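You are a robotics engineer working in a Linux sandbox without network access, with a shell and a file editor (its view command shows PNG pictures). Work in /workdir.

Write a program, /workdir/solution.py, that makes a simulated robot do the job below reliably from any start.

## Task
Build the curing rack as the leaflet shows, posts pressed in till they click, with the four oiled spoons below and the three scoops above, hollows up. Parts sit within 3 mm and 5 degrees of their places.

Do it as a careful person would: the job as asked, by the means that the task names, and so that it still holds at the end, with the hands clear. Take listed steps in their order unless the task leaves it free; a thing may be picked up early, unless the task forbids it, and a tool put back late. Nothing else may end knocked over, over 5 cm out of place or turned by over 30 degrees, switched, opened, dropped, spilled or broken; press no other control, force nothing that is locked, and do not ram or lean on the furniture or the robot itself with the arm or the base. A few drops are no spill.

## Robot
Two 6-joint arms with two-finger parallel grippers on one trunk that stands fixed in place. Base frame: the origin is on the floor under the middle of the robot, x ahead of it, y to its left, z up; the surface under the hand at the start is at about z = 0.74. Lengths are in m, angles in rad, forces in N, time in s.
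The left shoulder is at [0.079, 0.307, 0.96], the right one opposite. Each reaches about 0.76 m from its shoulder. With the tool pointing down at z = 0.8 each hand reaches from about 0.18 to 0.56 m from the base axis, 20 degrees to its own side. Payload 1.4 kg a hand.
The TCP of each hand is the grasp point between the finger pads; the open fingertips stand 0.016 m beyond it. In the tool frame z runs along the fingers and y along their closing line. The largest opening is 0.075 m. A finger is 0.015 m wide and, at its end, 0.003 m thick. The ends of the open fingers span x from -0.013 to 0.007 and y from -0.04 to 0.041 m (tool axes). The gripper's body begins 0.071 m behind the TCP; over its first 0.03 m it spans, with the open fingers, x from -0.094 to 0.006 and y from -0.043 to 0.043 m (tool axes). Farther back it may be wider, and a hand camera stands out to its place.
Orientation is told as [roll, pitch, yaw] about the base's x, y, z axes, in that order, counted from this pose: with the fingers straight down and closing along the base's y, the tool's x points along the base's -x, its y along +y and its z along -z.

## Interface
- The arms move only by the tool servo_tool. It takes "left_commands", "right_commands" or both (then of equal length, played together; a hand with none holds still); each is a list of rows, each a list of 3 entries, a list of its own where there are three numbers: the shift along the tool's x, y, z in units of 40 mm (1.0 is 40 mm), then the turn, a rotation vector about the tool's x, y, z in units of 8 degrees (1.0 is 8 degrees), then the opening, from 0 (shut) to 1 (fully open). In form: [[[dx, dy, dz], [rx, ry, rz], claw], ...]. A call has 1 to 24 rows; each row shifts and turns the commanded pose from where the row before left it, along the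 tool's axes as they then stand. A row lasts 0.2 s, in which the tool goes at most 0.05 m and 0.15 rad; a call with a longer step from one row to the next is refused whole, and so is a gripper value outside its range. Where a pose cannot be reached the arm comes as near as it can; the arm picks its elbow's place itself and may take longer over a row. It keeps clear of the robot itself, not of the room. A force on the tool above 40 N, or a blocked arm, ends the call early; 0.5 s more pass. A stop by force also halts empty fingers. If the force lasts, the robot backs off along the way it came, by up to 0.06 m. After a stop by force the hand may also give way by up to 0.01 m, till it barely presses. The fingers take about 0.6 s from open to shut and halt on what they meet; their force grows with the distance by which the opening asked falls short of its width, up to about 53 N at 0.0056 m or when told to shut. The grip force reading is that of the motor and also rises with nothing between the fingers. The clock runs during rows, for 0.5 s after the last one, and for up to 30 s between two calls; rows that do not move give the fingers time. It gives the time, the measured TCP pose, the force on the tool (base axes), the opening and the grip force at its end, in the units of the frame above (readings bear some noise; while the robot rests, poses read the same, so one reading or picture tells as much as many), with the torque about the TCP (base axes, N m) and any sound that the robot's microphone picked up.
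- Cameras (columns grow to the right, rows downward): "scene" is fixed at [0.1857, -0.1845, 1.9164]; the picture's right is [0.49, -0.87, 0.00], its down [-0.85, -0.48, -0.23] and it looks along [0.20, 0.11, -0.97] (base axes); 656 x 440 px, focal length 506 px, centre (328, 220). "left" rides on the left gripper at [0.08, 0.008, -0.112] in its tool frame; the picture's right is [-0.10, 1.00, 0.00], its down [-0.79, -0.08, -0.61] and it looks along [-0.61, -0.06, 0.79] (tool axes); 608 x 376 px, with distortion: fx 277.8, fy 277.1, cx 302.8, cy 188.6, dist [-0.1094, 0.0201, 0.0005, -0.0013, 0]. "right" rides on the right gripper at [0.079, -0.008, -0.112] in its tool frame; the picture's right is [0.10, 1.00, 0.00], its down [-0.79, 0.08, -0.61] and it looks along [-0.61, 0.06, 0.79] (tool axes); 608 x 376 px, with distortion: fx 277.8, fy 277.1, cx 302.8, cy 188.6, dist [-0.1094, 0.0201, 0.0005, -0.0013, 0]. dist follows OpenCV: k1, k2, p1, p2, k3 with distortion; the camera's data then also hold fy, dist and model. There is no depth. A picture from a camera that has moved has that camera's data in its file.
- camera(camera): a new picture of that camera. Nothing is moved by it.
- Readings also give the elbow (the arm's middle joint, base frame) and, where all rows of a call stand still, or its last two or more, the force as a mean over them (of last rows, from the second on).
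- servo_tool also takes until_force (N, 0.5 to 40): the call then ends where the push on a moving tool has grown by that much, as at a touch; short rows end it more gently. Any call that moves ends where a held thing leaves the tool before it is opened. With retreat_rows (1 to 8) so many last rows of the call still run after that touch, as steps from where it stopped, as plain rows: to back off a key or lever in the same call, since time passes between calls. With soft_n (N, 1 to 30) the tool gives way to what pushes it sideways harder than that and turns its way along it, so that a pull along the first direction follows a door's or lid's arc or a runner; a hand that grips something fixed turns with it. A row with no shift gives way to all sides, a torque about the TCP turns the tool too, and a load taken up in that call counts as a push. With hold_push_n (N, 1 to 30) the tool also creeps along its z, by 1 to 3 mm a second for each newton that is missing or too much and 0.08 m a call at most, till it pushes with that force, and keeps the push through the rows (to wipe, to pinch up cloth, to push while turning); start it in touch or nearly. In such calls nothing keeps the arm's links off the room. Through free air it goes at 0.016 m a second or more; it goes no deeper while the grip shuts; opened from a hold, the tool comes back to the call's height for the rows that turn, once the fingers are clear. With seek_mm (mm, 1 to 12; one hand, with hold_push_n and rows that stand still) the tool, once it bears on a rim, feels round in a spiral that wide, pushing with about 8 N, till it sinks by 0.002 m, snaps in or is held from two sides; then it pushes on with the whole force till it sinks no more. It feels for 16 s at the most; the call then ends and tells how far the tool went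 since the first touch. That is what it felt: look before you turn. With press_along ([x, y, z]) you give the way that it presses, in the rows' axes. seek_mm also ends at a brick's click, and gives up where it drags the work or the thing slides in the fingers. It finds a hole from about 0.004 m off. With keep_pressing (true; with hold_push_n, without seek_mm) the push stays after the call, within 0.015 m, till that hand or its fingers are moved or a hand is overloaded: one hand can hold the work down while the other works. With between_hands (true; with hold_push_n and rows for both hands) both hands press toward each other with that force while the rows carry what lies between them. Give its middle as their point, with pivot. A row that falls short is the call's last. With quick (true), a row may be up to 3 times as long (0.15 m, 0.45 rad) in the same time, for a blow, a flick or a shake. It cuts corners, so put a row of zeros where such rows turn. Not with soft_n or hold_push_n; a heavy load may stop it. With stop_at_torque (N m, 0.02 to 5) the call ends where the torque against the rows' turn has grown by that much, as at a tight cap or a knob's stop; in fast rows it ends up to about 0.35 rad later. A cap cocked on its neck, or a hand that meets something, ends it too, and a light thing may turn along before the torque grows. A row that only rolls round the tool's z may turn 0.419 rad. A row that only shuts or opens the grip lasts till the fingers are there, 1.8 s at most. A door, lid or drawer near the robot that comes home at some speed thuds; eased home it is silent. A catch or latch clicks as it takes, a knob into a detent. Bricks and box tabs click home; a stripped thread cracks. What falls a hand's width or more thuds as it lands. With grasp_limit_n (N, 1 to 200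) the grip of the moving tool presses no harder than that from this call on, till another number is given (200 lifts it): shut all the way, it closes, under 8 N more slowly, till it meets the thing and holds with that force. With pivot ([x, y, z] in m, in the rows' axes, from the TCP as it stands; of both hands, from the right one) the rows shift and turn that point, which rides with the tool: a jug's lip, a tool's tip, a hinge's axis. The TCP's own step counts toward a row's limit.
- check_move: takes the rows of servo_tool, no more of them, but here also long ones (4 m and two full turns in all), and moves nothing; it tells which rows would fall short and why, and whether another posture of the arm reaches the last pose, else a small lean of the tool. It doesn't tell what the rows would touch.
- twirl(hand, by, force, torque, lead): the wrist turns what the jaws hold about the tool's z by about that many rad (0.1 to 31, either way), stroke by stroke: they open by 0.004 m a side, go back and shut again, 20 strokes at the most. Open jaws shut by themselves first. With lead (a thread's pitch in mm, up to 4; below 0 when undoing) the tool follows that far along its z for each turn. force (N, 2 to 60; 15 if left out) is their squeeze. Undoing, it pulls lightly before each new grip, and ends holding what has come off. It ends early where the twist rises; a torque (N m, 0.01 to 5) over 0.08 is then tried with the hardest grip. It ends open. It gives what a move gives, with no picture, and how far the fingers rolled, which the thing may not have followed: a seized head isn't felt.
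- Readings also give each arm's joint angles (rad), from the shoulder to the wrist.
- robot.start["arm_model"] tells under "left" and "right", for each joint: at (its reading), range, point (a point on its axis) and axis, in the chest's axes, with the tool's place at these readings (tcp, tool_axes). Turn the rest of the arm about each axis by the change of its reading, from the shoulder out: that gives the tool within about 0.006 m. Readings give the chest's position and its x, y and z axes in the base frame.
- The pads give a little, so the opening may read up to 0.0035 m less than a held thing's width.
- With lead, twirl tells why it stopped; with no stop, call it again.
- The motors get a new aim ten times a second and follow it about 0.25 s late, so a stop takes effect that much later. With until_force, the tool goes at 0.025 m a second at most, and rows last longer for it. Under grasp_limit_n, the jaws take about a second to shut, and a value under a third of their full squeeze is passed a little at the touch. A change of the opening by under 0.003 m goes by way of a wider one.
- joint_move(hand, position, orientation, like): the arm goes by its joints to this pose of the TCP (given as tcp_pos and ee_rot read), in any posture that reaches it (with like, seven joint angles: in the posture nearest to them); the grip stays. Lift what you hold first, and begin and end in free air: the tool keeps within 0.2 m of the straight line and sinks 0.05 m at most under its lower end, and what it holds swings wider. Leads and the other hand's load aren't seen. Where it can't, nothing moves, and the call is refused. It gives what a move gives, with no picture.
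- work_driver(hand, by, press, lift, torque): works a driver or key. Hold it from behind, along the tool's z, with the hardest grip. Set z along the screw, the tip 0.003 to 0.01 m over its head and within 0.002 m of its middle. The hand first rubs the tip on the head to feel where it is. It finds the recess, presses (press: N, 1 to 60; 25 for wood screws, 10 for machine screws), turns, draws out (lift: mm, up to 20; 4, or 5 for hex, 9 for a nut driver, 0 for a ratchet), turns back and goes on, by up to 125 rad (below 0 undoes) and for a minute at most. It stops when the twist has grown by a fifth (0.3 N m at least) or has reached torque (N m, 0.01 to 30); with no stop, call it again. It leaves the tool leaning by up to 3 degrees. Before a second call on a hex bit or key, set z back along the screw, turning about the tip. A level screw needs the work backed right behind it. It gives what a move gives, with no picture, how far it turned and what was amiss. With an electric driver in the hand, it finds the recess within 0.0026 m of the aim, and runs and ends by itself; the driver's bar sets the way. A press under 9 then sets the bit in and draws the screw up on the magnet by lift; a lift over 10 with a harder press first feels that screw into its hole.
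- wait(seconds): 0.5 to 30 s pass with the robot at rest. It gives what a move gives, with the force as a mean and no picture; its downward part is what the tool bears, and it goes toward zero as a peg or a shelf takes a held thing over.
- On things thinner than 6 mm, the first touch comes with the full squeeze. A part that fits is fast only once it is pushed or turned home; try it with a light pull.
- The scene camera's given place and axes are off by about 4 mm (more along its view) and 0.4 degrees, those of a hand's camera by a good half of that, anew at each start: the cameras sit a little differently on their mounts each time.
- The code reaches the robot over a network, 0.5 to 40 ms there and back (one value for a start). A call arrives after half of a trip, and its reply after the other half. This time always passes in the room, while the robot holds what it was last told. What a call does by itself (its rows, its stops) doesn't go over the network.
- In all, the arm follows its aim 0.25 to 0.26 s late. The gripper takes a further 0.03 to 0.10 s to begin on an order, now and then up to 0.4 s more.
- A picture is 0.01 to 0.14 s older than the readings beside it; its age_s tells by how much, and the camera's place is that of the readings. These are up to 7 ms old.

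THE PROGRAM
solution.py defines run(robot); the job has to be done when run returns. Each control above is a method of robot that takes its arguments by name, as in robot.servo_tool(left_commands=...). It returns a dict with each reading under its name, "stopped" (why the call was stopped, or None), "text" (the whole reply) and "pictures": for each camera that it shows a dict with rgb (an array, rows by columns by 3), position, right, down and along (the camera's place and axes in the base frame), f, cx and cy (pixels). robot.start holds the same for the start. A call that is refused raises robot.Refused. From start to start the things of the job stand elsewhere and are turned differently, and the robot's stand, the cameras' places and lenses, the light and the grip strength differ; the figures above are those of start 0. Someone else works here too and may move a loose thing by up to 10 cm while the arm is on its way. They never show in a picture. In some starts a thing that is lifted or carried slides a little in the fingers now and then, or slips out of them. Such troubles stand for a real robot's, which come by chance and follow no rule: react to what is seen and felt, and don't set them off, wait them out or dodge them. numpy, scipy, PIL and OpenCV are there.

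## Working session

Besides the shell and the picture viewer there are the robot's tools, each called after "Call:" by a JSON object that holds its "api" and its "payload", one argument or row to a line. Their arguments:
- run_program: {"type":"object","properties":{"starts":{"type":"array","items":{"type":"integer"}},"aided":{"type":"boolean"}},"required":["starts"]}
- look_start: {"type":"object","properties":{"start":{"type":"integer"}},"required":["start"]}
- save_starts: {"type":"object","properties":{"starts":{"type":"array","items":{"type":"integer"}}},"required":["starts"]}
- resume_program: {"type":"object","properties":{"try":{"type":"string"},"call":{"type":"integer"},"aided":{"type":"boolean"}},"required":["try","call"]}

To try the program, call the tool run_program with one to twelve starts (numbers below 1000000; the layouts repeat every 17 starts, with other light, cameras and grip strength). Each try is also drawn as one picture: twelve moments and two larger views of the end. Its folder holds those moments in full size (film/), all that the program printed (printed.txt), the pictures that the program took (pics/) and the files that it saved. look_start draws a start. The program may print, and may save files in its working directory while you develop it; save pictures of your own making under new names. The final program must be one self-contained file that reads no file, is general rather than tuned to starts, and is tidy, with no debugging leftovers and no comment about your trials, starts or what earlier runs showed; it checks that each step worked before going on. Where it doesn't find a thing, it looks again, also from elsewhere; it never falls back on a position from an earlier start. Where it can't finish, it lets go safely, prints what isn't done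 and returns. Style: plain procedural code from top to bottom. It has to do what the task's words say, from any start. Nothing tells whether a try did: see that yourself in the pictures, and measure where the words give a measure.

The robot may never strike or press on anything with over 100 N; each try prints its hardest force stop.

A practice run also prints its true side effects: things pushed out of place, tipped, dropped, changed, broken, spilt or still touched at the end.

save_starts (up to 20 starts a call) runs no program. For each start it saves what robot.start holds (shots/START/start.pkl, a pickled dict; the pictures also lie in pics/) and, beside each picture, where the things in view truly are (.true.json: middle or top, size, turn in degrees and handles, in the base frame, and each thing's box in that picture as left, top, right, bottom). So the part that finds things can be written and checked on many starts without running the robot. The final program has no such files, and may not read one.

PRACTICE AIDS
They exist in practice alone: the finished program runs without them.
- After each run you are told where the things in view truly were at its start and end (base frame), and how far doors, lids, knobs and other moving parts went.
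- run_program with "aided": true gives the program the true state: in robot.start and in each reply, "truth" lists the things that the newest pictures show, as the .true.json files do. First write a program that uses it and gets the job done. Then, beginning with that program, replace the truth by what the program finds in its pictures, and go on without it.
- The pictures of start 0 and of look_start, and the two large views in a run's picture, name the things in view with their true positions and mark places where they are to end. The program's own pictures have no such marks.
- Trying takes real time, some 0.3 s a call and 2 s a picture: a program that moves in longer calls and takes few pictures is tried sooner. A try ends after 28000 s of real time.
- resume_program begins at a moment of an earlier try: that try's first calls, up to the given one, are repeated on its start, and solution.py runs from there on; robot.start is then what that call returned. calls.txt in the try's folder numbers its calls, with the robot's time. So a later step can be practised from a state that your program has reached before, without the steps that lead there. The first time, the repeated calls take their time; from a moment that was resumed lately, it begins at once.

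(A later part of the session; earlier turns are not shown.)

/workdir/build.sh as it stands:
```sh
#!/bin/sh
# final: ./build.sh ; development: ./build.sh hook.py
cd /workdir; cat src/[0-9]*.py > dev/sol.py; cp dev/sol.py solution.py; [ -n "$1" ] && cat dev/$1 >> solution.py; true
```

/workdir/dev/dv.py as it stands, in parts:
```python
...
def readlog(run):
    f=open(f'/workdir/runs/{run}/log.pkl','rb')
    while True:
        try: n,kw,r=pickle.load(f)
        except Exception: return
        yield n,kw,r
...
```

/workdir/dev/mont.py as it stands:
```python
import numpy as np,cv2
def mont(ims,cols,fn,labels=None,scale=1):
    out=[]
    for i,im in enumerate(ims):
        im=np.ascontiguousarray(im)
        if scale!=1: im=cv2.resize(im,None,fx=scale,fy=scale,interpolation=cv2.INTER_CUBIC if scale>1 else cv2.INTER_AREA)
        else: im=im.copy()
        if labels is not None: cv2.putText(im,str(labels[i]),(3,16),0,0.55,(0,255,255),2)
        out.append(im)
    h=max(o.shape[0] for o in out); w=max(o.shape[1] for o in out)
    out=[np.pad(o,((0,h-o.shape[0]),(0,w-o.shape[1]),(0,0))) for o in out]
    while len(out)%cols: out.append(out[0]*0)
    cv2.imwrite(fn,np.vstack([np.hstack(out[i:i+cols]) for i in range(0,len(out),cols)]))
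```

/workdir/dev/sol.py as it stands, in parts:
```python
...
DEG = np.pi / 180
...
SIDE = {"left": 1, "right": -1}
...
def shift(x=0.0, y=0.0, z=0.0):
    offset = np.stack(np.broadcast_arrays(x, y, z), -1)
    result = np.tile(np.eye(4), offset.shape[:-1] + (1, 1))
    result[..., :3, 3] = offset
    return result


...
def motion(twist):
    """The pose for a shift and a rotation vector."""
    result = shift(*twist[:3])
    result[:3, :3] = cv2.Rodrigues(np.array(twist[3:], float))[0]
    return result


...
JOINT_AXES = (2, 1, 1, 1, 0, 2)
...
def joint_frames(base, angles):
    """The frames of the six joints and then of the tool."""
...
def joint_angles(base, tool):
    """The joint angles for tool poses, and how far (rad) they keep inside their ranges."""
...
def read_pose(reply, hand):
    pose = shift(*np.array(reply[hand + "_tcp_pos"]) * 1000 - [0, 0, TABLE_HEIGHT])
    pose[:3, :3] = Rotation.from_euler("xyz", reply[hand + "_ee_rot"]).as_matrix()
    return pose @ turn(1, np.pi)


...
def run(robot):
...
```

```bash
cd /workdir; cat src/50_find.py src/60_move.py src/90_run.py
```

```text
# ---------------------------------------------------------------- finding things

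CELL = 2.5
MAP_CORNER = np.array([130.0, -800.0])
MAP_SHAPE = (288, 680)
NOTHING = 255
COMBS = ("spoon bowl comb", "spoon handle comb", "scoop bowl comb", "scoop handle comb")
SEARCH_SIGMA = np.array([5, 5, 0.15, 0.1 * DEG, 0.1 * DEG, 3 * DEG])
ASKEW_SIGMA = np.array([5, 5, 5, 14 * DEG, 6 * DEG, 4 * DEG])
BEDDED_SIGMA = np.array([0.4, 0.4, 0.4, 0.4 * DEG, 0.4 * DEG, 0.3 * DEG])


def map_points(height, stride=1):
    x, y = np.meshgrid(*[np.arange(0, n, stride) * CELL for n in MAP_SHAPE], indexing="ij")
    return np.stack([x + MAP_CORNER[0], y + MAP_CORNER[1], np.full(x.shape, float(height))], -1)


def owners(state, view, things):
    """For each pixel, whether one of the things should show there or close by."""
    camera = world_pose(recall(state, view))
    width, height = view["size"] // 4
    pixels = np.stack(grid(np.arange(height), np.arange(width))[::-1], -1) * 4 + 1.5
    lens = np.array([[view["f"], 0, view["cx"]], [0, view["fy"], view["cy"]], [0, 0, 1]])
    rays = cv2.undistortPoints(pixels[:, None], lens, np.array(view["dist"], float))[:, 0]
    rays = unit(np.c_[rays, np.ones(len(rays))]) @ camera[:3, :3].T
    hit = cast([(t, world_pose(t)) for t in things], camera[:3, 3], rays)[1] >= 0
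    hit = cv2.dilate(hit.reshape(height, width).astype(np.uint8), np.ones((3, 3)))
    return cv2.resize(hit, tuple(view["size"]), interpolation=cv2.INTER_NEAREST) > 0


def labels_of(state, view):
    """The material that each pixel looks like; NOTHING where the hand itself shows."""
    if "labels" not in view:
        colour = log_colour(view["rgb"])
        best = np.full(colour.shape[:2], 14, np.float32)
        labels = np.full(colour.shape[:2], UNSEEN, np.uint8)
        for material, face, label in ((TABLE, 0, TABLE), (OAK, 0, OAK), (BEECH, 0, BEECH), (PALE, 0, PALE),
                                      (HOLLOW, 0, HOLLOW), (DARK, 0, DARK), (DARK, 1, DARK),
                                      (BEECH, 1, HOLE), (PAPER, 0, PAPER), (STEEL, 1, STEEL)):
            expected = log_colour(np.minimum(plain_colour(LOOKS[material, face] + view["table"]), 255))
            misfit = np.square((colour - expected.astype(np.float32)) / LOOKS[material, 2].astype(np.float32))
            misfit = misfit[..., 0] * (0.4 if material == TABLE else 1) + misfit[..., 1] + misfit[..., 2]
            labels[misfit < best] = label
            best = np.minimum(best, misfit)
        tool = state["tools"][view["hand"]]
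        labels[owners(state, view, [t for t in state["things"] if t["parent"] is tool])] = NOTHING
        view["labels"] = labels
    return view["labels"]


def look_up(state, view, image, points):
    """An image's values where points show in a view, and how well it sees them."""
    camera = world_pose(recall(state, view))
    pixels = project(view, apply(inverse(camera), points).astype(np.float32))
    values = cv2.remap(image, pixels[..., 0], pixels[..., 1], cv2.INTER_NEAREST, borderValue=NOTHING)
    drop = camera[2, 3] - points[..., 2]
    return values, (values != NOTHING) * (np.maximum(drop, 0) / length(points - camera[:3, 3])) ** 6


def top_view(state, views, height, materials):
    """Seen from above: the share of each map cell at a height that shows the materials."""
    points = map_points(height)
    found, seen = np.zeros((2,) + MAP_SHAPE, np.float32)
    for view in views:
        labels, weight = look_up(state, view, labels_of(state, view), points)
        found += weight * np.isin(labels, materials)
        seen += weight
    return found / (seen + 0.01), seen


def footprint(kind, pose, origin, size):
    mask = np.zeros(size, np.uint8)
    for part in SHAPES[kind]["parts"]:
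        corners = (apply(pose, part)[:, :2] - origin) / CELL
        cv2.fillConvexPoly(mask, cv2.convexHull(np.round(corners[:, ::-1] * 16).astype(np.int32)), 1, shift=4)
    return mask


def candidates(share, kind, attitude, yaws, count, least):
    """The poses at which a thing's footprint best matches a top view, with their scores."""
    half = int(length(apply(attitude, SHAPES[kind]["corners"])[:, :2]).max() / CELL) + 5
    best, best_yaw = np.zeros((2,) + MAP_SHAPE, np.float32)
    for yaw in yaws:
        inside = footprint(kind, turn(2, yaw * DEG) @ attitude, -half * CELL, (2 * half + 1,) * 2)
        ring = cv2.dilate(inside, np.ones((9, 9))) - cv2.dilate(inside, np.ones((3, 3)))
        kernel = inside / inside.sum() - ring / ring.sum()
        score = cv2.filter2D(share, -1, kernel.astype(np.float32), borderType=cv2.BORDER_CONSTANT)
        best_yaw[score > best] = yaw
        best = np.maximum(best, score)
    peaks = np.argwhere((best == cv2.dilate(best, np.ones((9, 9)))) & (best > least))
    found = [(best[i, j], shift(*MAP_CORNER + CELL * np.array([i, j])) @ turn(2, best_yaw[i, j] * DEG))
             for i, j in peaks]
    return sorted(found, key=lambda f: -f[0])[:count]


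def snapshot(state):
    movers = state["things"] + [tool["camera"] for tool in state["tools"].values()]
    return (state["covariance"].copy(), list(state["things"]), [(t, t["pose"]) for t in movers],
            [(tool, tool["errors"].copy(), tool["angles"], tool["opening"]) for tool in state["tools"].values()])


def restore(state, saved):
    state["covariance"], state["things"] = saved[0].copy(), list(saved[1])
    for thing, pose in saved[2]:
        thing["pose"] = pose
    for tool, errors, angles, opening in saved[3]:
        tool.update(errors=errors.copy(), angles=angles, droop=droop(angles), opening=opening)
        pose_tool(tool)


def best_views(state, views, kind, pose, count):
    """The views that show a thing at pose best, the best one first."""
    points = apply(pose, SHAPES[kind]["points"][::max(1, len(SHAPES[kind]["points"]) // 60)])
    worth = []
    for view in views:
        weight = look_up(state, view, labels_of(state, view), points[None])[1]
        eye = world_pose(state["tools"][view["hand"]]["camera"])[:3, 3]
        worth.append((weight ** 0.3).mean() ** 2 / length(pose[:3, 3] - eye))
    return [views[i] for i in np.argsort(worth)[::-1][:count] if worth[i] > 0.15 * max(worth)]


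def trial(state, views, kind, pose, sigma):
    """How well a thing near pose would explain the views (0 to 1), and its fitted pose."""
    saved = snapshot(state)
    thing = add_thing(state, kind, pose, sigma)
    shown = backed = 0
    for repeat in range(2):
        for view in views:
            recall(state, view)
            fit = measure(state, thing, view, 110)
            if fit and fit["support"] > 0.25 and repeat == 0:
                accept(state, fit)
            if fit and repeat:
                shown, backed = shown + fit["shown"], backed + fit["shown"] * fit["support"]
        if thing["pose"] is pose:
            break
    pose = thing["pose"]
    restore(state, saved)
    return backed / (shown + 25), pose


def depth_in(kind, pose, points):
    """The distance of points from a thing's boxes, below zero inside them."""
    boxes = SHAPES[kind]["boxes"]
    local = apply(inverse(pose), points)[..., None, :]
    beyond = np.maximum(boxes[:, 0] - local, local - boxes[:, 1])
    return (length(np.maximum(beyond, 0)) + np.minimum(beyond.max(-1), 0)).min(-1)


def taken(state, kind, pose):
    """Whether a thing at pose would lie within one that is known already."""
    middles = apply(pose, np.array([part.mean(0) for part in SHAPES[kind]["parts"]]))
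    return any((depth_in(t["kind"], world_pose(t), middles) < 0).mean() > 0.3 for t in state["things"])


def resting(kind, attitude, height=0.0):
    """The pose of a thing in an attitude with its middle over the origin, at a height."""
    corners = apply(attitude, SHAPES[kind]["corners"])
    low, high = corners.min(0), corners.max(0)
    return shift(*-(low + high)[:2] / 2, height - low[2]) @ attitude


def ways_to_lie(kind, tumbled):
    """For a kind: the materials that show, its footprint's attitude, its yaws, and what to try.

    Each try is a kind, a pose within the footprint's frame, and its spread along the table's axes.
    """
    level = np.eye(4)
    if kind in COMBS:
        rolls = (90, -90, 180) if tumbled else (0,)
        spread = SEARCH_SIGMA + tumbled * np.array([0, 0, 4, 3 * DEG, 3 * DEG, 0])
        return (BEECH,), level, range(0, 180, 3), [
            (comb, resting(comb, turn(0, roll * DEG)), spread) for comb in COMBS for roll in rolls]
    if kind in ("spoon", "scoop"):
        rolls = (90, -90, 180) if tumbled else (0, 45, -45)
        return (PALE, HOLLOW), level, range(0, 360, 6), [
            (kind, resting(kind, turn(0, roll * DEG), 3 if roll else 8), ASKEW_SIGMA) for roll in rolls]
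    if kind == "post":
        lying = resting(kind, turn(1, 90 * DEG))
        return (BEECH,), lying, range(0, 180, 6), [(kind, shift(z=z) @ lying, ASKEW_SIGMA) for z in (0, 18)]
    if kind == "spacer":
        lying = [turn(2, yaw * DEG) @ resting(kind, turn(1, 90 * DEG)) for yaw in range(0, 180, 30)]
        spread = SEARCH_SIGMA + [0, 0, 0, 0, 0, 10 * DEG]
        poses = lying + [shift(z=18) @ p for p in lying + [level]] if tumbled else [level]
        return (DARK,), level, [0], [(kind, pose, spread) for pose in poses]
    return (DARK,), level, range(0, 180, 3), [(kind, level, SEARCH_SIGMA)]


def search(state, views, kind, wanted, tumbled=False):
    """Adds the things that the views show of the wanted kinds (a list, from which they go)."""
    materials, attitude, yaws, tries = ways_to_lie(kind, tumbled)
    saved = snapshot(state)
    share, _ = top_view(state, views, 0.8 * apply(attitude, SHAPES[kind]["corners"])[:, 2].max() + 4, materials)
    for thing in state["things"]:
        if SHAPES[thing["kind"]]["material"] in materials and thing["kind"] != "post":
            share *= 1 - footprint(thing["kind"], world_pose(thing), MAP_CORNER, MAP_SHAPE)
    restore(state, saved)
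    results = []
    for score, place in candidates(share, kind, attitude, yaws, len(wanted) + 4, 0.22):
        chosen = best_views(state, views, kind, place @ attitude, 3)
        for name, pose, spread in tries:
            if name in wanted and not taken(state, name, place @ pose):
                sigma = (abs(adjoint(inverse(pose))[3:, 3:]) @ spread.reshape(2, 3).T).T.ravel()
                results.append((name, sigma, score) + trial(state, chosen, name, place @ pose, sigma))
    restore(state, saved)
    found = []
    for name, sigma, score, support, pose in sorted(results, key=lambda r: -r[3]):
        if support > 0.4 and name in wanted and not taken(state, name, pose):
            wanted.remove(name)
            found.append(add_thing(state, name, pose, np.minimum(sigma, np.repeat([2, 5 * DEG], 3))))
    state["debug"] = results
    return found


def refine(state, views, things):
    """Fits things to earlier views."""
    for view in views:
        recall(state, view)
        for thing in things:
            fit = measure(state, thing, view)
            if fit and fit["support"] > 0.45 and fit["shown"] > 40 and fit["surprise"] < 30:
                accept(state, fit)


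def find_board(state, views):
    """Finds the board and calibrates both arms on it, beginning with the clearest view."""
    saved = snapshot(state)
    guesses = []
    for view in views:
        share, _ = top_view(state, [view], 18, (OAK,))
        guesses += [(score, pose, view) for score, pose in
                    candidates(share, "board", np.eye(4), range(-120, -59, 5), 1, 0.3)]
    for _, pose, first in sorted(guesses, key=lambda g: -g[0])[:4]:
        restore(state, saved)
        board = add_thing(state, "board", pose, np.array([25, 25, 0.05, 1e-4, 1e-4, 5 * DEG]))
        waiting, hands = [first] + [v for v in best_views(state, views, "board", pose, 9) if v is not first], []
        for least in (0.75, 0.65, 0.6):
            for view in list(waiting):
                recall(state, view)
                fit = measure(state, board, view)
                if fit and fit["support"] > least and fit["shown"] > (250 if view["hand"] in hands else 400):
                    accept(state, fit)
                    waiting = [v for v in waiting if v is not view]
                    hands.append(view["hand"])
        if all(hands.count(hand) >= 2 for hand in SIDE):
            return board
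    restore(state, saved)
    return None


def find_leaflet(state, views):
    """Finds the leaflet by its foot, which stands behind the board."""
    share, _ = top_view(state, views, 10, (PAPER,))
    across, ahead = grid(np.arange(-240, 241, 10), np.arange(-30, 41, 10))
    inside = (abs(across) < 210) & (ahead > 0)
    weight = np.where(inside, 1 / inside.sum(), -1 / (~inside).sum())
    x, y, yaw = grid(np.arange(75, 330, 8), np.arange(-300, 301, 12), np.arange(-15, 16, 3))
    board = state["board"]["pose"]
    poses = shift(board[0, 3] + x, board[1, 3] + y) @ turn(2, (yaw - 90) * DEG)
    cells = (apply(poses, np.c_[across, ahead, 0 * ahead])[..., :2] - MAP_CORNER) / CELL
    scores = sample(share, cells[..., ::-1].astype(np.float32)) @ weight
    if scores.max() > 0.3:
        leaflet = add_thing(state, "leaflet", poses[scores.argmax()], np.array([8, 6, 1, 2 * DEG, 1e-3, 2 * DEG]))
        for view in best_views(state, views, "leaflet", leaflet["pose"], 6) * 2:
            recall(state, view)
            fit = measure(state, leaflet, view)
            if fit and fit["support"] > 0.3:
                accept(state, fit)


def find_posts(state, views, holder):
    """Adds the posts that stand in the holder."""
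    posts = [add_thing(state, "post", shift(x, 0, HOLDER_FLOOR), np.array([1, 1, 1, DEG, DEG, 1e-3]), holder)
             for x in (-75, -25, 25, 75)]
    for post in posts:
        supports = []
        for view in best_views(state, views, "post", world_pose(post), 5):
            recall(state, view)
            fit = measure(state, post, view)
            if fit and fit["shown"] > 40:
                supports.append(fit["support"])
        if max(supports, default=0) < 0.4:
            remove_thing(state, post)


def map_obstacles(state, views):
    """Maps the table, and the height of whatever else stands on it, by carving out free space."""
    share, seen = top_view(state, views, 0, (TABLE,))
    green = cv2.morphologyEx(((share > 0.7) & (seen > 0.02)).astype(np.uint8), cv2.MORPH_OPEN, np.ones((5, 5)))
    board = world_pose(state["board"])
    for thing in state["things"]:
        if thing["slot"] is not None and thing["kind"] != "leaflet":
            green |= cv2.dilate(footprint(thing["kind"], world_pose(thing), MAP_CORNER, MAP_SHAPE), np.ones((9, 9)))
    pieces = cv2.connectedComponents(green)[1]
    table = np.zeros(MAP_SHAPE, np.uint8)
    cv2.fillConvexPoly(table, cv2.convexHull(cv2.findNonZero(
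        (pieces == pieces[tuple(((board[:2, 3] - MAP_CORNER) / CELL).astype(int))]).astype(np.uint8))), 1)
    state["table"] = cv2.distanceTransform(table, cv2.DIST_L2, 3)[::2, ::2] * CELL
    levels = np.arange(5, 280, 15)
    points = np.vstack([map_points(z, 2) for z in levels])
    free = np.zeros(points.shape[:2], bool)
    for view in views:
        labels = labels_of(state, view)
        strange = (labels != TABLE) & ~owners(state, view, state["things"])
        strange = cv2.morphologyEx(strange.astype(np.uint8), cv2.MORPH_OPEN, np.ones((5, 5)))
        free |= look_up(state, view, np.where(labels == NOTHING, NOTHING, strange).astype(np.uint8), points)[0] == 0
    solid_so_far = np.cumprod(~free.reshape((len(levels),) + state["table"].shape), 0)
    heights = np.r_[0, levels + 15][solid_so_far.sum(0)] * (state["table"] > 12)
    heights = cv2.morphologyEx(heights.astype(np.float32), cv2.MORPH_OPEN, np.ones((2, 2)))
    state["heights"] = cv2.dilate(heights, np.ones((3, 3)))


def take_stock(state, views):
    """Finds what the views show of the board, the leaflet, the rests and the parts."""
    for view in views[::3]:
        recall(state, view)
        for finger in state["tools"][view["hand"]]["fingers"]:
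            fit = measure(state, finger, view)
            if fit and fit["support"] > 0.45:
                accept(state, fit)
    state["board"] = find_board(state, views)
    if state["board"] is None:
        return
    for view in views:
        view.pop("labels", None)
    find_leaflet(state, views)
    for holder in search(state, views, "holder", ["holder"]):
        find_posts(state, views, holder)
    for kind, wanted in ((COMBS[0], list(COMBS)), ("spacer", ["spacer"] * 4), ("spoon rest", ["spoon rest"]),
                         ("scoop rest", ["scoop rest"]), ("spoon", ["spoon"] * 4), ("scoop", ["scoop"] * 3)):
        found = search(state, views, kind, wanted)
        if kind in (COMBS[0], "spacer"):
            refine(state, views, found)
    refine(state, views, [t for t in state["things"] if t["slot"] is not None and t["kind"] != "leaflet"])


# ---------------------------------------------------------------- moving the arms

FRICTION_LAG = np.array([0.08, 0.18, 0.12, 0.38, 0.42, 0.45]) * DEG
STILL = [[0.0, 0.0, 0.0], [0.0, 0.0, 0.0]]


def read_frame_pose(tool, angles):
    return joint_frames(tool["base"], angles)[-1]


def call(state, hand, rows, **options):
    """Sends rows to one arm and takes the readings; stops at the first call that is cut short."""
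    tool = state["tools"][hand]
    for i in range(0, len(rows), 24):
        reply = state["robot"].servo_tool(**{hand + "_commands": rows[i:i + 24]}, **options)
        take_readings(state, reply)
        if reply["stopped"]:
            tool["command"] = read_pose(reply, hand)
            break
    state["reply"] = reply
    return reply


def drive(state, hand, postures, pace=35.0, claw=None, still=1, free=True, **options):
    """Moves an arm through joint readings, at most pace mm a row, leading it against its friction.

    In free air, whatever the arm lags beyond its friction is taken as an error of the command.
    """
    tool = state["tools"][hand]
    commanded, _ = joint_angles(tool["base"], tool["command"])
    lead = commanded - tool["angles"]
    if free:
        lead = np.clip(lead, -FRICTION_LAG, FRICTION_LAG)
        commanded = tool["angles"] + lead
    path, last = [commanded], tool["angles"]
    for angles in postures:
        change = angles - last
        if free:
            lead = lead + (FRICTION_LAG * np.sign(change) - lead) * np.minimum(1, abs(change) / (0.4 * DEG))
        count = int(abs(change).max() / 0.02) + 1
        path += list(np.linspace(path[-1], angles + lead, count + 1)[1:])
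        last = angles
    path = np.array(path)
    poses = read_frame_pose(tool, path)
    turns = Rotation.from_matrix((inverse(poses[:-1]) @ poses[1:])[:, :3, :3]).magnitude()
    effort = np.maximum(length(np.diff(poses[:, :3, 3], axis=0)) / pace, turns / min(0.135, pace / 200))
    effort = np.r_[0, np.cumsum(effort + 1e-9)]
    speeds = np.ones(int(effort[-1]) + (3 if effort[-1] > 1.5 else 1))
    if len(speeds) > 3:
        speeds[[0, 1, -2, -1]] = 0.3, 0.7, 0.7, 0.3
    marks = np.r_[0, np.cumsum(speeds)] / speeds.sum() * effort[-1]
    poses = read_frame_pose(tool, np.stack([np.interp(marks, effort, joint) for joint in path.T], -1))
    if claw is not None:
        tool["claw"] = float(np.clip(claw / 75, 0, 1))
    steps = [twist_of(step) for step in inverse(poses[:-1]) @ poses[1:]]
    rows = [[list(s[:3] / 40), list(s[3:] / (8 * DEG)), tool["claw"]] for s in steps]
    tool["command"] = poses[-1]
    return call(state, hand, rows + [STILL + [tool["claw"]]] * still, **options)


def set_claw(state, hand, opening, still=2, **options):
    tool = state["tools"][hand]
    tool["claw"] = float(np.clip(opening / 75, 0, 1))
    return call(state, hand, [STILL + [tool["claw"]]] * still, **options)


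def photograph(state, hand):
    return new_view(state, hand, state["robot"].camera(camera=hand)["pictures"][hand])


SURVEY = {
    "left": [(440, 40, 190, 60, -20), (440, 40, 230, -30, 15), (480, 160, 230, -120, -20),
             (400, 460, 230, -30, 0), (240, 460, 230, -30, -20), (360, 460, 280, 30, 15),
             (440, 400, 280, 60, 15), (400, 340, 280, 120, -20)],
    "right": [(360, 40, 230, -60, -20), (480, -260, 190, 90, -20), (400, -260, 280, 120, -20),
              (280, -380, 280, 30, 15), (280, -320, 230, 0, -10), (480, -320, 280, 0, 15),
              (400, -380, 280, -60, 15), (400, -380, 280, -120, -20)]}
PARK = {hand: aim(260, 340 * side, 280, 10 * side, 10) for hand, side in SIDE.items()}


def run(robot):
    state = new_state(robot)
    for hand in ("right", "left"):
        drive(state, hand, [readings_for(state["tools"][hand], PARK[hand])[0]], 45)
    for hand, poses in SURVEY.items():
        tool = state["tools"][hand]
        for pose in poses:
            drive(state, hand, [readings_for(tool, aim(*pose))[0]], 45)
            photograph(state, hand)
        drive(state, hand, [readings_for(tool, PARK[hand])[0]], 45)
    out = []
    for hand, side in SIDE.items():
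        tool = state["tools"][hand]
        for pose in [aim(330, 200 * side, 220), aim(330, 200 * side, 190), aim(400, 100 * side, 190, 0, 30), aim(400, 100 * side, 180, 0, 30)]:
            for k in range(4):
                drive(state, hand, [readings_for(tool, pose)[0]], 30)
                out.append(length(tool["pose"][:3, 3] - pose[:3, 3]))
        drive(state, hand, [readings_for(tool, PARK[hand])[0]], 45)
    print(np.round(np.mean(np.reshape(out, (-1, 4)), 0), 1))
```

```bash
cd /workdir; cat dev/dv.py dev/tfind.py dev/hook.py; cat dev/sfit.py | head -120
```

```text
import os; os.environ['OMP_NUM_THREADS']='1'; os.environ['OPENBLAS_NUM_THREADS']='1'
import pickle,numpy as np,cv2,time,types,sys
import sol; from sol import *
from mont import mont
np.set_printoptions(precision=2,suppress=True,linewidth=200)
NAMES={'drip board':'board','oiled spoon':'spoon','oiled scoop':'scoop','rack post':'post'}
def true_pose(t):
    k=NAMES.get(t['name'],t['name']); c=np.array(t['centre'])*1000
    return k,shift(c[0],c[1],c[2]-740)@turn(2,t['yaw']*DEG)@shift(0,0,-t['size'][2]*500)
def draw(state,view,things=None,scale=2,fits=()):
    im=cv2.resize(view['rgb'].clip(0,255).astype('u1')[:,:,::-1],None,fx=scale,fy=scale,interpolation=cv2.INTER_CUBIC)
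    sc=stage(state); cam=view['pose'] if 'pose' in view and things=='fixed' else world_pose(state['tools'][view['hand']]['camera'])
    for i,(t,_) in enumerate(sc):
        e=outline(sc,i,view,cam,200)
        if e is None: continue
        pl,w=edge_peaks(view,e,3); s=(w*np.exp(-.5*(pl/.8)**2)).max(1)
        for p,k in zip(e['pixels'],s):
            cv2.circle(im,tuple(int(x) for x in np.round(((p+.5)*scale-.5)*8)),6,(255,80,0) if k>.4 else (0,0,255),-1,cv2.LINE_AA,3)
    return im
def old(name):
    L=pickle.load(open(f'/workdir/runs/{name}/log.pkl','rb')); C=[l for l in L if l['tag']=='cal']
    st=dict(C[0]['read']); f={h:[l for l in C if l['cam']==h][0] for h in SIDE}
    st['pictures']={h:f[h]['pic'] for h in SIDE}
    for h in SIDE:
        for k in('_tcp_pos','_ee_rot'): st[h+k]=f[h]['read'][h+k]
    T={}
    for l in L:
        for t in l['truth']: T[(t['name'],tuple(t['centre']))]=t
    return L,C,new_state(types.SimpleNamespace(start=st)),list(T.values())
import json,glob
def readlog(run):
    f=open(f'/workdir/runs/{run}/log.pkl','rb')
    while True:
        try: n,kw,r=pickle.load(f)
        except Exception: return
        yield n,kw,r
def unpack(r):
    for p in r.get('pictures',{}).values():
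        if p['rgb'].ndim<3: p['rgb']=cv2.imdecode(p['rgb'],1)
    return r
def truth_of(run):
    T={}
    for f in glob.glob(f"/workdir/shots/{int(run.split('start')[1])%17}/pics/*.true.json"):
        for t in json.load(open(f))['things']: T[(t['name'],tuple(t['centre']))]=t
    return list(T.values())
def survey_views(run,n=16):
    V=[]
    for name,kw,r in readlog(run):
        unpack(r)
        if name=='start': state=new_state(types.SimpleNamespace(start=r))
        elif name=='camera':
            V.append(new_view(state,kw['camera'],r['pictures'][kw['camera']]))
            if len(V)==n: break
        else: take_readings(state,r)
    return state,V
def centre(t): s=SHAPES[t['kind']]; return apply(world_pose(t),((s['low']+s['high'])/2)[None])[0]
def yaw_of(P): return np.arctan2(P[1,0],P[0,0])/DEG
def tilt_of(P): return np.arccos(np.clip(P[2,2],-1,1))/DEG
def compare(state,T):
    b=[t for t in T if t['name']=='drip board'][0]; B=true_pose(b)[1]; E=state['board']['pose']
    if B[1,0]>0: B=B@turn(2,np.pi)
    A=shift(*B[:3,3]-E[:3,3]); out=[]; pairs=[]
    for t in T:
        k,P=true_pose(t); c=np.array(t['centre'])*1000-[0,0,740]; cand=things_of(state,k)
        if not cand: out.append('MISSING '+k); continue
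        m=min(cand,key=lambda x:length(apply(A,centre(x)[None])[0]-c))
        if length(apply(A,centre(m)[None])[0]-c)>25: out.append('MISSING '+k)
        else: pairs.append((k,t,m,c))
    a=np.array([centre(m)[:2] for _,_,m,_ in pairs]); c=np.array([c[:2] for *_,c in pairs]); am,cm=a.mean(0),c.mean(0); th=np.angle(((c-cm)@[1,1j]*np.conj((a-am)@[1,1j])).sum())
    A=shift(*cm)@turn(2,th)@shift(*-am); errs=[]
    for k,t,m,c in pairs:
        e=apply(A,centre(m)[None])[0]-c; P=A@world_pose(m); per=360 if k in('spoon','scoop') else 180; dy=(yaw_of(P)-t['yaw']+per/2)%per-per/2 if k not in('spacer','post') else 0; dt=tilt_of(P)-t['tilt']; errs.append(length(e))
        if length(e)>2.5 or abs(dy)>2 or abs(dt)>5: out.append(f"{k}{e.round(1)} dyaw {dy:.1f} tilt {tilt_of(P):.0f}/{t['tilt']}")
    return f'rms {np.sqrt(np.mean(np.square(errs))):.1f} gauge {cm-am} {th/DEG:.2f} '+'; '.join(out)
def topdown(state,V,z=16):
    P=map_points(z); acc=np.zeros(MAP_SHAPE+(3,)); W=np.zeros(MAP_SHAPE)
    for v in V:
        _,w=look_up(state,v,labels_of(state,v),P); cam=world_pose(recall(state,v)); w=w**2
        acc+=w[...,None]*sample(v['rgb'],project(v,apply(inverse(cam),P)))*np.array([95,110,100])/plain_colour(v['table']); W+=w
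    im=(acc/(W[...,None]+1e-30)).clip(0,255).astype('u1')[:,:,::-1].copy()
    if 'heights' in state:
        H=cv2.resize(state['heights'],MAP_SHAPE[::-1],interpolation=cv2.INTER_NEAREST); col=cv2.applyColorMap((H*.9).clip(0,255).astype('u1'),cv2.COLORMAP_JET); im[H>0]=im[H>0]//2+col[H>0]//2
        cv2.drawContours(im,cv2.findContours(cv2.resize((state['table']>0).astype('u1'),MAP_SHAPE[::-1]),0,1)[0],-1,(255,255,0))
    for t in state['things']:
        if t['slot'] is not None: cv2.drawContours(im,cv2.findContours(footprint(t['kind'],world_pose(t),MAP_CORNER,MAP_SHAPE),1,1)[0],-1,(255,0,255))
    return im[::-1,::-1].copy()
from dv import *
import collections
for run in sys.argv[1:]:
    state,V=survey_views(run); t0=time.time(); take_stock(state,V)
    if state['board'] is None: print(run,'NO BOARD'); continue
    t1=time.time(); map_obstacles(state,V); n=collections.Counter(t['kind'] for t in state['things'])
    print(run,f'{t1-t0:.0f}+{time.time()-t1:.0f}s',[n[k] for k in('leaflet','holder','post','spoon rest','scoop rest')],compare(state,truth_of(run)),flush=True)
    cv2.imwrite(f'../v/top_{run}.png',topdown(state,V)); state['robot']=None
    pickle.dump((state,[dict(v,rgb=None,labels=None) for v in V]),open(f'st_{run}.pkl','wb'))


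# ---- development only
import pickle as _pk, time as _tm, sys as _sys
_run = run
class _Rec:
    def __init__(s, r):
        s.r = r; s.start = r.start; s.Refused = r.Refused; s.f = open('log.pkl', 'wb'); s.put('start', {}, r.start)
    def put(s, name, kw, rep):
        rep = dict(rep); rep.pop('text', None) if name == 'camera' else None
        rep['pictures'] = {c: dict(p, rgb=cv2.imencode('.png', p['rgb'], [cv2.IMWRITE_PNG_COMPRESSION, 1])[1]) for c, p in rep.get('pictures', {}).items()}
        _pk.dump((name, kw, rep), s.f); s.f.flush()
    def __getattr__(s, name):
        def f(**kw):
            rep = getattr(s.r, name)(**kw); s.put(name, kw, rep); return rep
        return f
def run(robot):
    cv2.setNumThreads(1)
    _run(_Rec(robot)); print('cpu', round(_tm.process_time()))
from dv import *
RUNS=['005_start1','005_start18','005_start3','005_start10']
def load(name,key='views'):
    D=pickle.load(open(f'p_{name}.pkl','rb'))
    for v in D[key]: v['rgb']=cv2.GaussianBlur(v['rgb'].astype('f4'),(0,0),.6)
    return D
def verts(s): return np.vstack([s['corners']]+[oval(*h,32) for h in s['holes']])
def interp(s,e):
    V=verts(s); P=e['points']; i=((s['points'][None]-P[:,None])**2).sum(-1).argmin(1); t=s['tangents'][i]
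    d=V[None]-P[:,None]; a=(d*t[:,None]).sum(-1); off=length(d-a[...,None]*t[:,None]); a=np.where(off<1e-5,a,np.nan)
    up=np.where(a>0,a,np.inf); dn=np.where(a<0,-a,np.inf); iu,idn=up.argmin(1),dn.argmin(1); u,w=up.min(1),dn.min(1)
    return iu,idn,w/(u+w)
def dverts(make,x):
    V=verts(make(x)); return np.array([(verts(make(x+1e-3*e))-V)/1e-3 for e in np.eye(len(x))]).transpose(1,2,0)
def shape_rows(s,dV,e):
    iu,idn,w=interp(s,e); D=dV[iu]*w[:,None,None]+dV[idn]*(1-w)[:,None,None]
    return np.einsum('nk,nkp->np',e['rows'][:,:3],D)
def em(J,pl,w,prec,mean,sigmas):
    x=np.zeros(J.shape[1])
    for s in sigmas:
        l=w*np.exp(-.5*((pl-(J@x)[:,None])/s)**2); tot=l.sum(1)+.1; tr=l.sum(1)/tot
        x=np.linalg.solve((J*tr[:,None]).T@J/s**2+prec,J.T@((l*pl).sum(1)/tot)/s**2+prec@mean)
    return x,l.max(1).mean()
def gripper(v):
    tool=v['pose']@inverse(v['mount']); o=v['opening']/2
    return [(dict(kind='finger+'),tool@shift(0,o,0)),(dict(kind='finger-'),tool@shift(0,-o,0)),(dict(kind='palm'),tool)]
def fit_shape(kind,make,x0,sig,obs,P0,psig,reaches,fn=None,vs=(.6,.6,.6,.25*DEG,.25*DEG,.25*DEG)):
    x=x0.copy(); n=len(x); P=[p.copy() for p in P0]; N=n+6*len(P); U=np.zeros((len(obs),6)); vp=np.diag(1/np.array(vs)**2)*8
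    for it,reach in enumerate(reaches):
        SHAPES[kind]=make(x); dV=dverts(make,x); ims=[]; H=np.zeros((N,N)); g=np.zeros(N); S=[]
        for i,(c,v,others) in enumerate(obs):
            e=outline([(dict(kind=kind),P[c]@motion(U[i]))]+others,0,v,v['pose'],200)
            if e is None: continue
            pl,w=edge_peaks(v,e,reach); A=e['rows']; u,s=em(A,pl,w,vp,-U[i],np.geomspace(reach/2,max(.7,reach/5),5)); S.append(s); sg=max(.7,reach/5)
            l=w*np.exp(-.5*((pl-(A@u)[:,None])/sg)**2); tot=l.sum(1)+.1; tr=l.sum(1)/tot/sg**2; y=(l*pl).sum(1)/tot/sg**2+tr*(A@U[i])
            j=np.c_[shape_rows(SHAPES[kind],dV,e),A]; idx=np.r_[np.arange(n),n+6*c+np.arange(6)]
            B=(j*tr[:,None]).T@A; K=B@np.linalg.inv((A*tr[:,None]).T@A+vp)
            H[np.ix_(idx,idx)]+=(j*tr[:,None]).T@j-K@B.T; g[idx]+=j.T@y-K@(A.T@y); U[i]+=u
            if fn and it==len(reaches)-1 and len(pl)>40:
                lo,hi=e['pixels'].min(0),e['pixels'].max(0); s=420/((hi-lo)*[1,1.4]).max(); o=(lo+hi)/2-np.array([225,165])/s
                im=cv2.warpAffine(v['rgb'].astype('u1')[:,:,::-1],np.array([[1/s,0,o[0]],[0,1/s,o[1]]]),(450,330),flags=cv2.INTER_CUBIC|cv2.WARP_INVERSE_MAP)
                for p,k in zip(e['pixels'],(w*np.exp(-.5*(pl/.8)**2)).max(1)): cv2.circle(im,tuple(int(x) for x in np.round((p-o)*s*8)),10,(255,80,0) if k>.4 else (0,0,255),-1,cv2.LINE_AA,3)
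                ims.append((s,im))
        prec=1/np.r_[sig,np.tile(psig,len(P))]**2*15
        d=np.linalg.solve(H+np.diag(prec),g+prec*np.r_[x0-x,np.ravel([twist_of(inverse(m)@q) for m,q in zip(P,P0)])])
        x+=d[:n]; P=[m@motion(d[n+6*c:n+6*c+6]) for c,m in enumerate(P)]
    print(kind,len(obs),'support',np.mean(S))
    if fn: ims.sort(key=lambda a:a[0]); mont([a[1] for a in ims[:32:4]],4,fn)
    return x,P
```

View /workdir/start0/pics/000_scene.png

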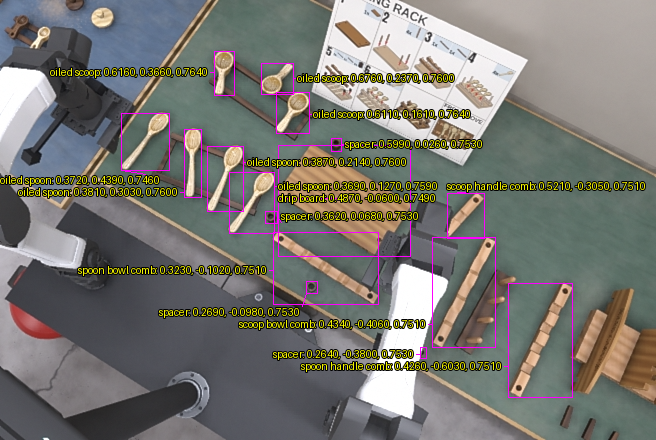

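```bash
cd /workdir/dev; python -c "
import cv2,numpy as np
ims=[cv2.imread(f'../v/top_006_start{n}.png') for n in (34,35,36,39,40)]
cv2.imwrite('../v/a.png',cv2.resize(np.vstack(ims[:4]),None,fx=1.4,fy=1.4))
"
```

```text
(no output)
```

View /workdir/v/a.png

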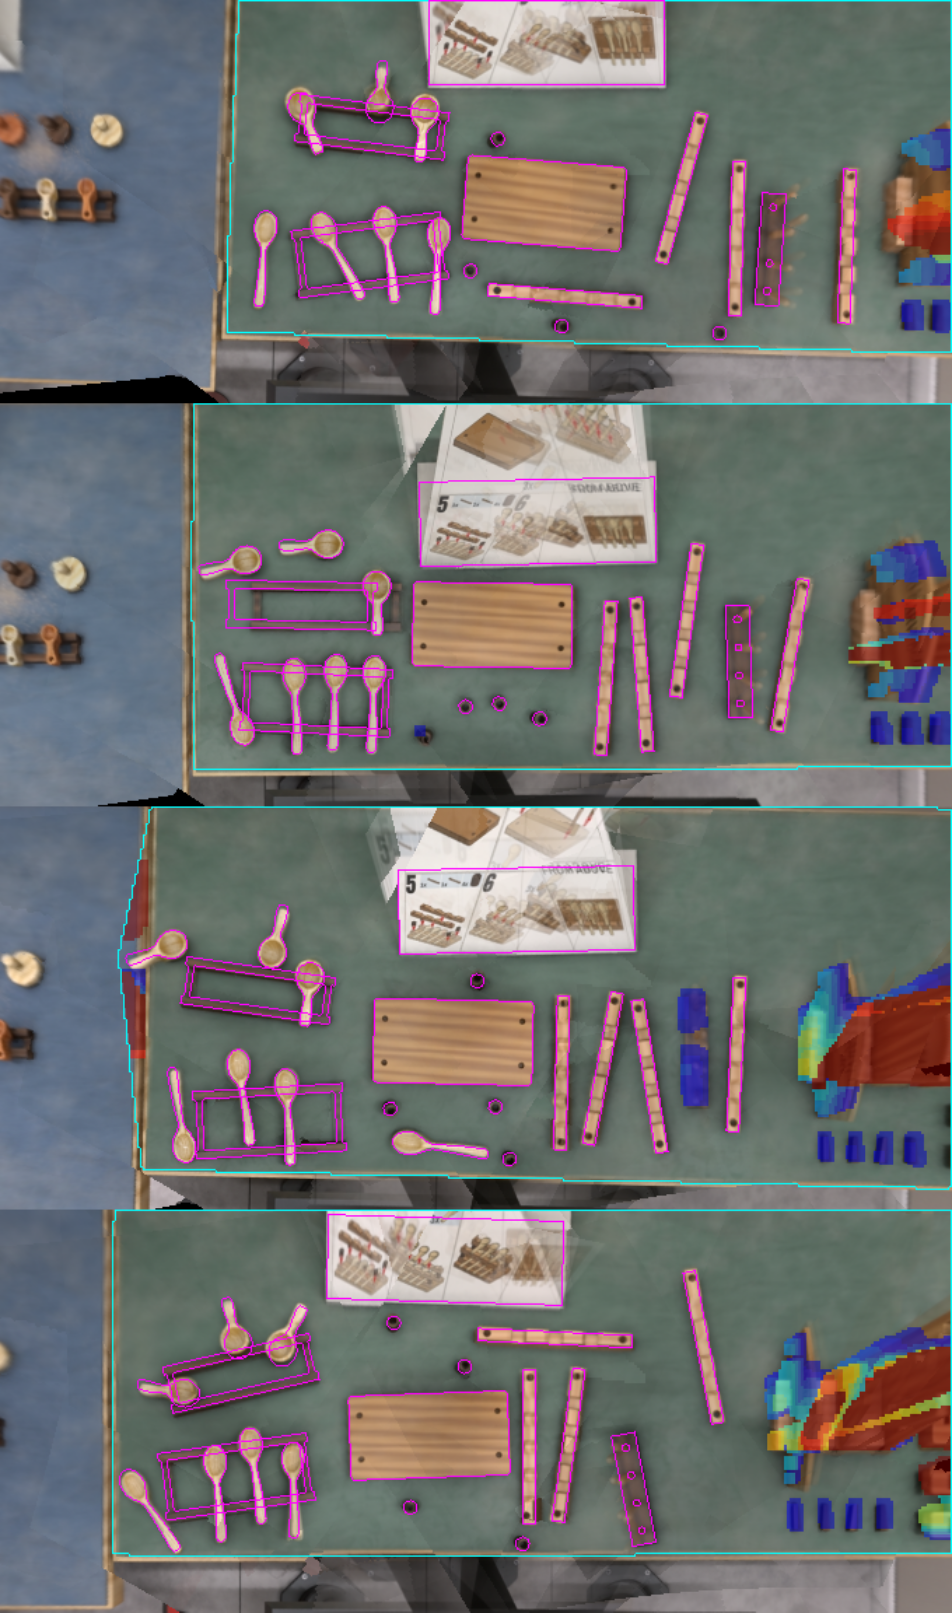

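```bash
cd /workdir/dev; cat > t10.py <<'E'
from dv import *
D=[];Tq=[]
for n in range(34,43):
    for name,kw,r in readlog(f'006_start{n}'):
        if name=='start':
            cmd={h:read_pose(r,h) for h in SIDE}; base={h:shift(60,300*s,220) for h,s in SIDE.items()}
        elif name=='servo_tool':
            for h in SIDE:
                if h+'_commands' in kw:
                    for row in kw[h+'_commands']: cmd[h]=cmd[h]@motion(np.r_[np.array(row[0])*40,np.array(row[1])*8*DEG])
                    q=joint_angles(base[h],read_pose(r,h))[0]; qc=joint_angles(base[h],cmd[h])[0]
                    F=np.array(r[h+'_wrist_force']);T=np.array(r[h+'_ft_torque']); fr=joint_frames(base[h],q)
                    tau=[f[:3,a]@(T+np.cross((fr[-1][:3,3]-f[:3,3])/1000,F)) for f,a in zip(fr,JOINT_AXES)]
                    D.append(qc-q);Tq.append(tau)
    if n==34: print(r['text'])
D=np.array(D);Tq=np.array(Tq)
for j in range(6):
    p=np.polyfit(D[:,j],Tq[:,j],1); print(j,p,np.corrcoef(D[:,j],Tq[:,j])[0,1].round(2),(D[:,j].mean()/DEG).round(2),(D[:,j].std()/DEG).round(2),Tq[:,j].std().round(3))
E
python t10.py
```

```text
time: 103.4
left_tcp_pos: [0.2614, 0.3393, 1.02]
left_ee_rot: [-0.004, -0.187, 0.174]
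left_wrist_force: [0.9, -0.1, -0.1]
left_ft_torque: [0.06, -0.05, 0.05]
left_gripper_width: 0.075
left_grasp_force: 0.1
left_joint angles: [-0.194, -0.244, 0.0, 1.862, 1.337, 1.564, -0.019]
left_elbow: [0.0173, 0.2925, 1.2162]
right_tcp_pos: [0.2632, -0.341, 1.0192]
right_ee_rot: [0.002, -0.2, -0.175]
right_wrist_force: [2.6, 0.2, 0.9]
right_ft_torque: [-0.04, -0.07, -0.05]
right_gripper_width: 0.0752
right_grasp_force: 0.0
right_joint angles: [-0.199, -0.248, 0.0, 1.869, 1.319, 1.564, -0.023]
right_elbow: [0.0159, -0.2913, 1.2174]
right joints allow a turn about the tool's z of: [2.269, -2.094]
chest position: [-0.0001, -0.0001, 0.96]
chest axes: [[1.0, 0.0, 0.0], [0.0, 1.0, 0.0], [0.0, 0.0, 1.0]]
0 [-12.26  -0.02] -0.08 -0.03 0.15 0.408
1 [23.77  0.04] 0.18 0.02 0.29 0.655
2 [-58.39  -0.17] -0.22 -0.06 0.37 1.689
3 [21.08 -0.05] 0.14 -0.09 0.47 1.229
4 [-3.89  0.  ] -0.21 -0.0 0.44 0.143
5 [-5.94  0.01] -0.33 -0.03 0.52 0.165
```

```bash
cd /workdir; python - <<'E'
import re
p='src/50_find.py'; s=open(p).read()
s=s.replace('''fit["shown"] > (250 if view["hand"] in hands else 400)''','''fit["shown"] > (120 if view["hand"] in hands else 250)''')
s=s.replace('''if all(hands.count(hand) >= 2 for hand in SIDE):''','''if len(hands) >= 3 and len(set(hands)) == 2:''')
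open(p,'w').write(s)
E
./build.sh; cd dev; (python tfind.py 006_start37 006_start38 > o1.txt 2>&1 &) ; python -c "
import cProfile,pstats,sys
sys.argv=['x','006_start41','006_start42']
cProfile.run(open('tfind.py').read(),'prof')
pstats.Stats('prof').sort_stats('cumtime').print_stats(22)" | cut -c1-220 | grep -v '^$'; sleep 5; cat o1.txt
```

```text
006_start41 55+7s [1, 1, 4, 1, 1] rms 0.7 gauge [ 6.26 -3.69] -0.87 MISSING scoop bowl comb
006_start42 56+6s [1, 1, 4, 0, 1] rms 1.3 gauge [ 3.67 -3.79] 0.12 scoop[ 1.   0.6 -3.1] dyaw -0.1 tilt 1/0; scoop[ 0.9  0.4 -2.6] dyaw -0.3 tilt 51/50
Mon Dec 21 20:06:28 2026    prof
         7655543 function calls (7608687 primitive calls) in 128.923 seconds
   Ordered by: cumulative time
   List reduced from 2391 to 22 due to restriction <22>
   ncalls  tottime  percall  cumtime  percall filename:lineno(function)
    385/1    0.009    0.000  128.928  128.928 {built-in method builtins.exec}
        2    0.002    0.001  111.615   55.808 /workdir/dev/sol.py:983(take_stock)
       14    0.022    0.002   68.149    4.868 /workdir/dev/sol.py:859(search)
     2107    0.540    0.000   43.595    0.021 /workdir/dev/sol.py:637(measure)
      190    0.040    0.000   35.894    0.189 /workdir/dev/sol.py:792(trial)
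       46    1.272    0.028   32.915    0.716 /workdir/dev/sol.py:749(candidates)
     1138   30.629    0.027   30.629    0.027 {filter2D}
     2048    3.661    0.002   24.858    0.012 /workdir/dev/sol.py:721(look_up)
     3031    2.387    0.001   23.855    0.008 /workdir/dev/sol.py:553(outline)
       50    0.521    0.010   23.515    0.470 /workdir/dev/sol.py:730(top_view)
        2    0.005    0.003   21.348   10.674 /workdir/dev/sol.py:895(find_board)
     2735    9.766    0.004   20.320    0.007 /workdir/dev/sol.py:516(cast)
   327906   16.707    0.000   16.707    0.000 {method 'reduce' of 'numpy.ufunc' objects}
        2    0.063    0.031   12.206    6.103 /workdir/dev/sol.py:956(map_obstacles)
        6    0.023    0.004   11.597    1.933 /workdir/dev/sol.py:885(refine)
     2490    4.596    0.002   11.141    0.004 /workdir/dev/sol.py:614(match)
    10781    8.943    0.001   10.459    0.001 /workdir/dev/sol.py:463(project)
        2    0.471    0.235    9.006    4.503 /workdir/dev/sol.py:921(find_leaflet)
     2048    6.280    0.003    8.984    0.004 /workdir/dev/sol.py:701(labels_of)
   158477    0.306    0.000    8.773    0.000 {method 'sum' of 'numpy.ndarray' objects}
    44066    6.857    0.000    7.098    0.000 /workdir/dev/sol.py:47(apply)
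006_start37 51+6s [1, 1, 2, 0, 1] rms 0.6 gauge [3.6  1.99] 0.04 
006_start38 52+6s [1, 1, 4, 0, 1] rms 1.0 gauge [2.92 3.56] 0.11 MISSING spoon; MISSING scoop; scoop[ 0.2  0.8 -2.6] dyaw 0.3 tilt 1/0
```

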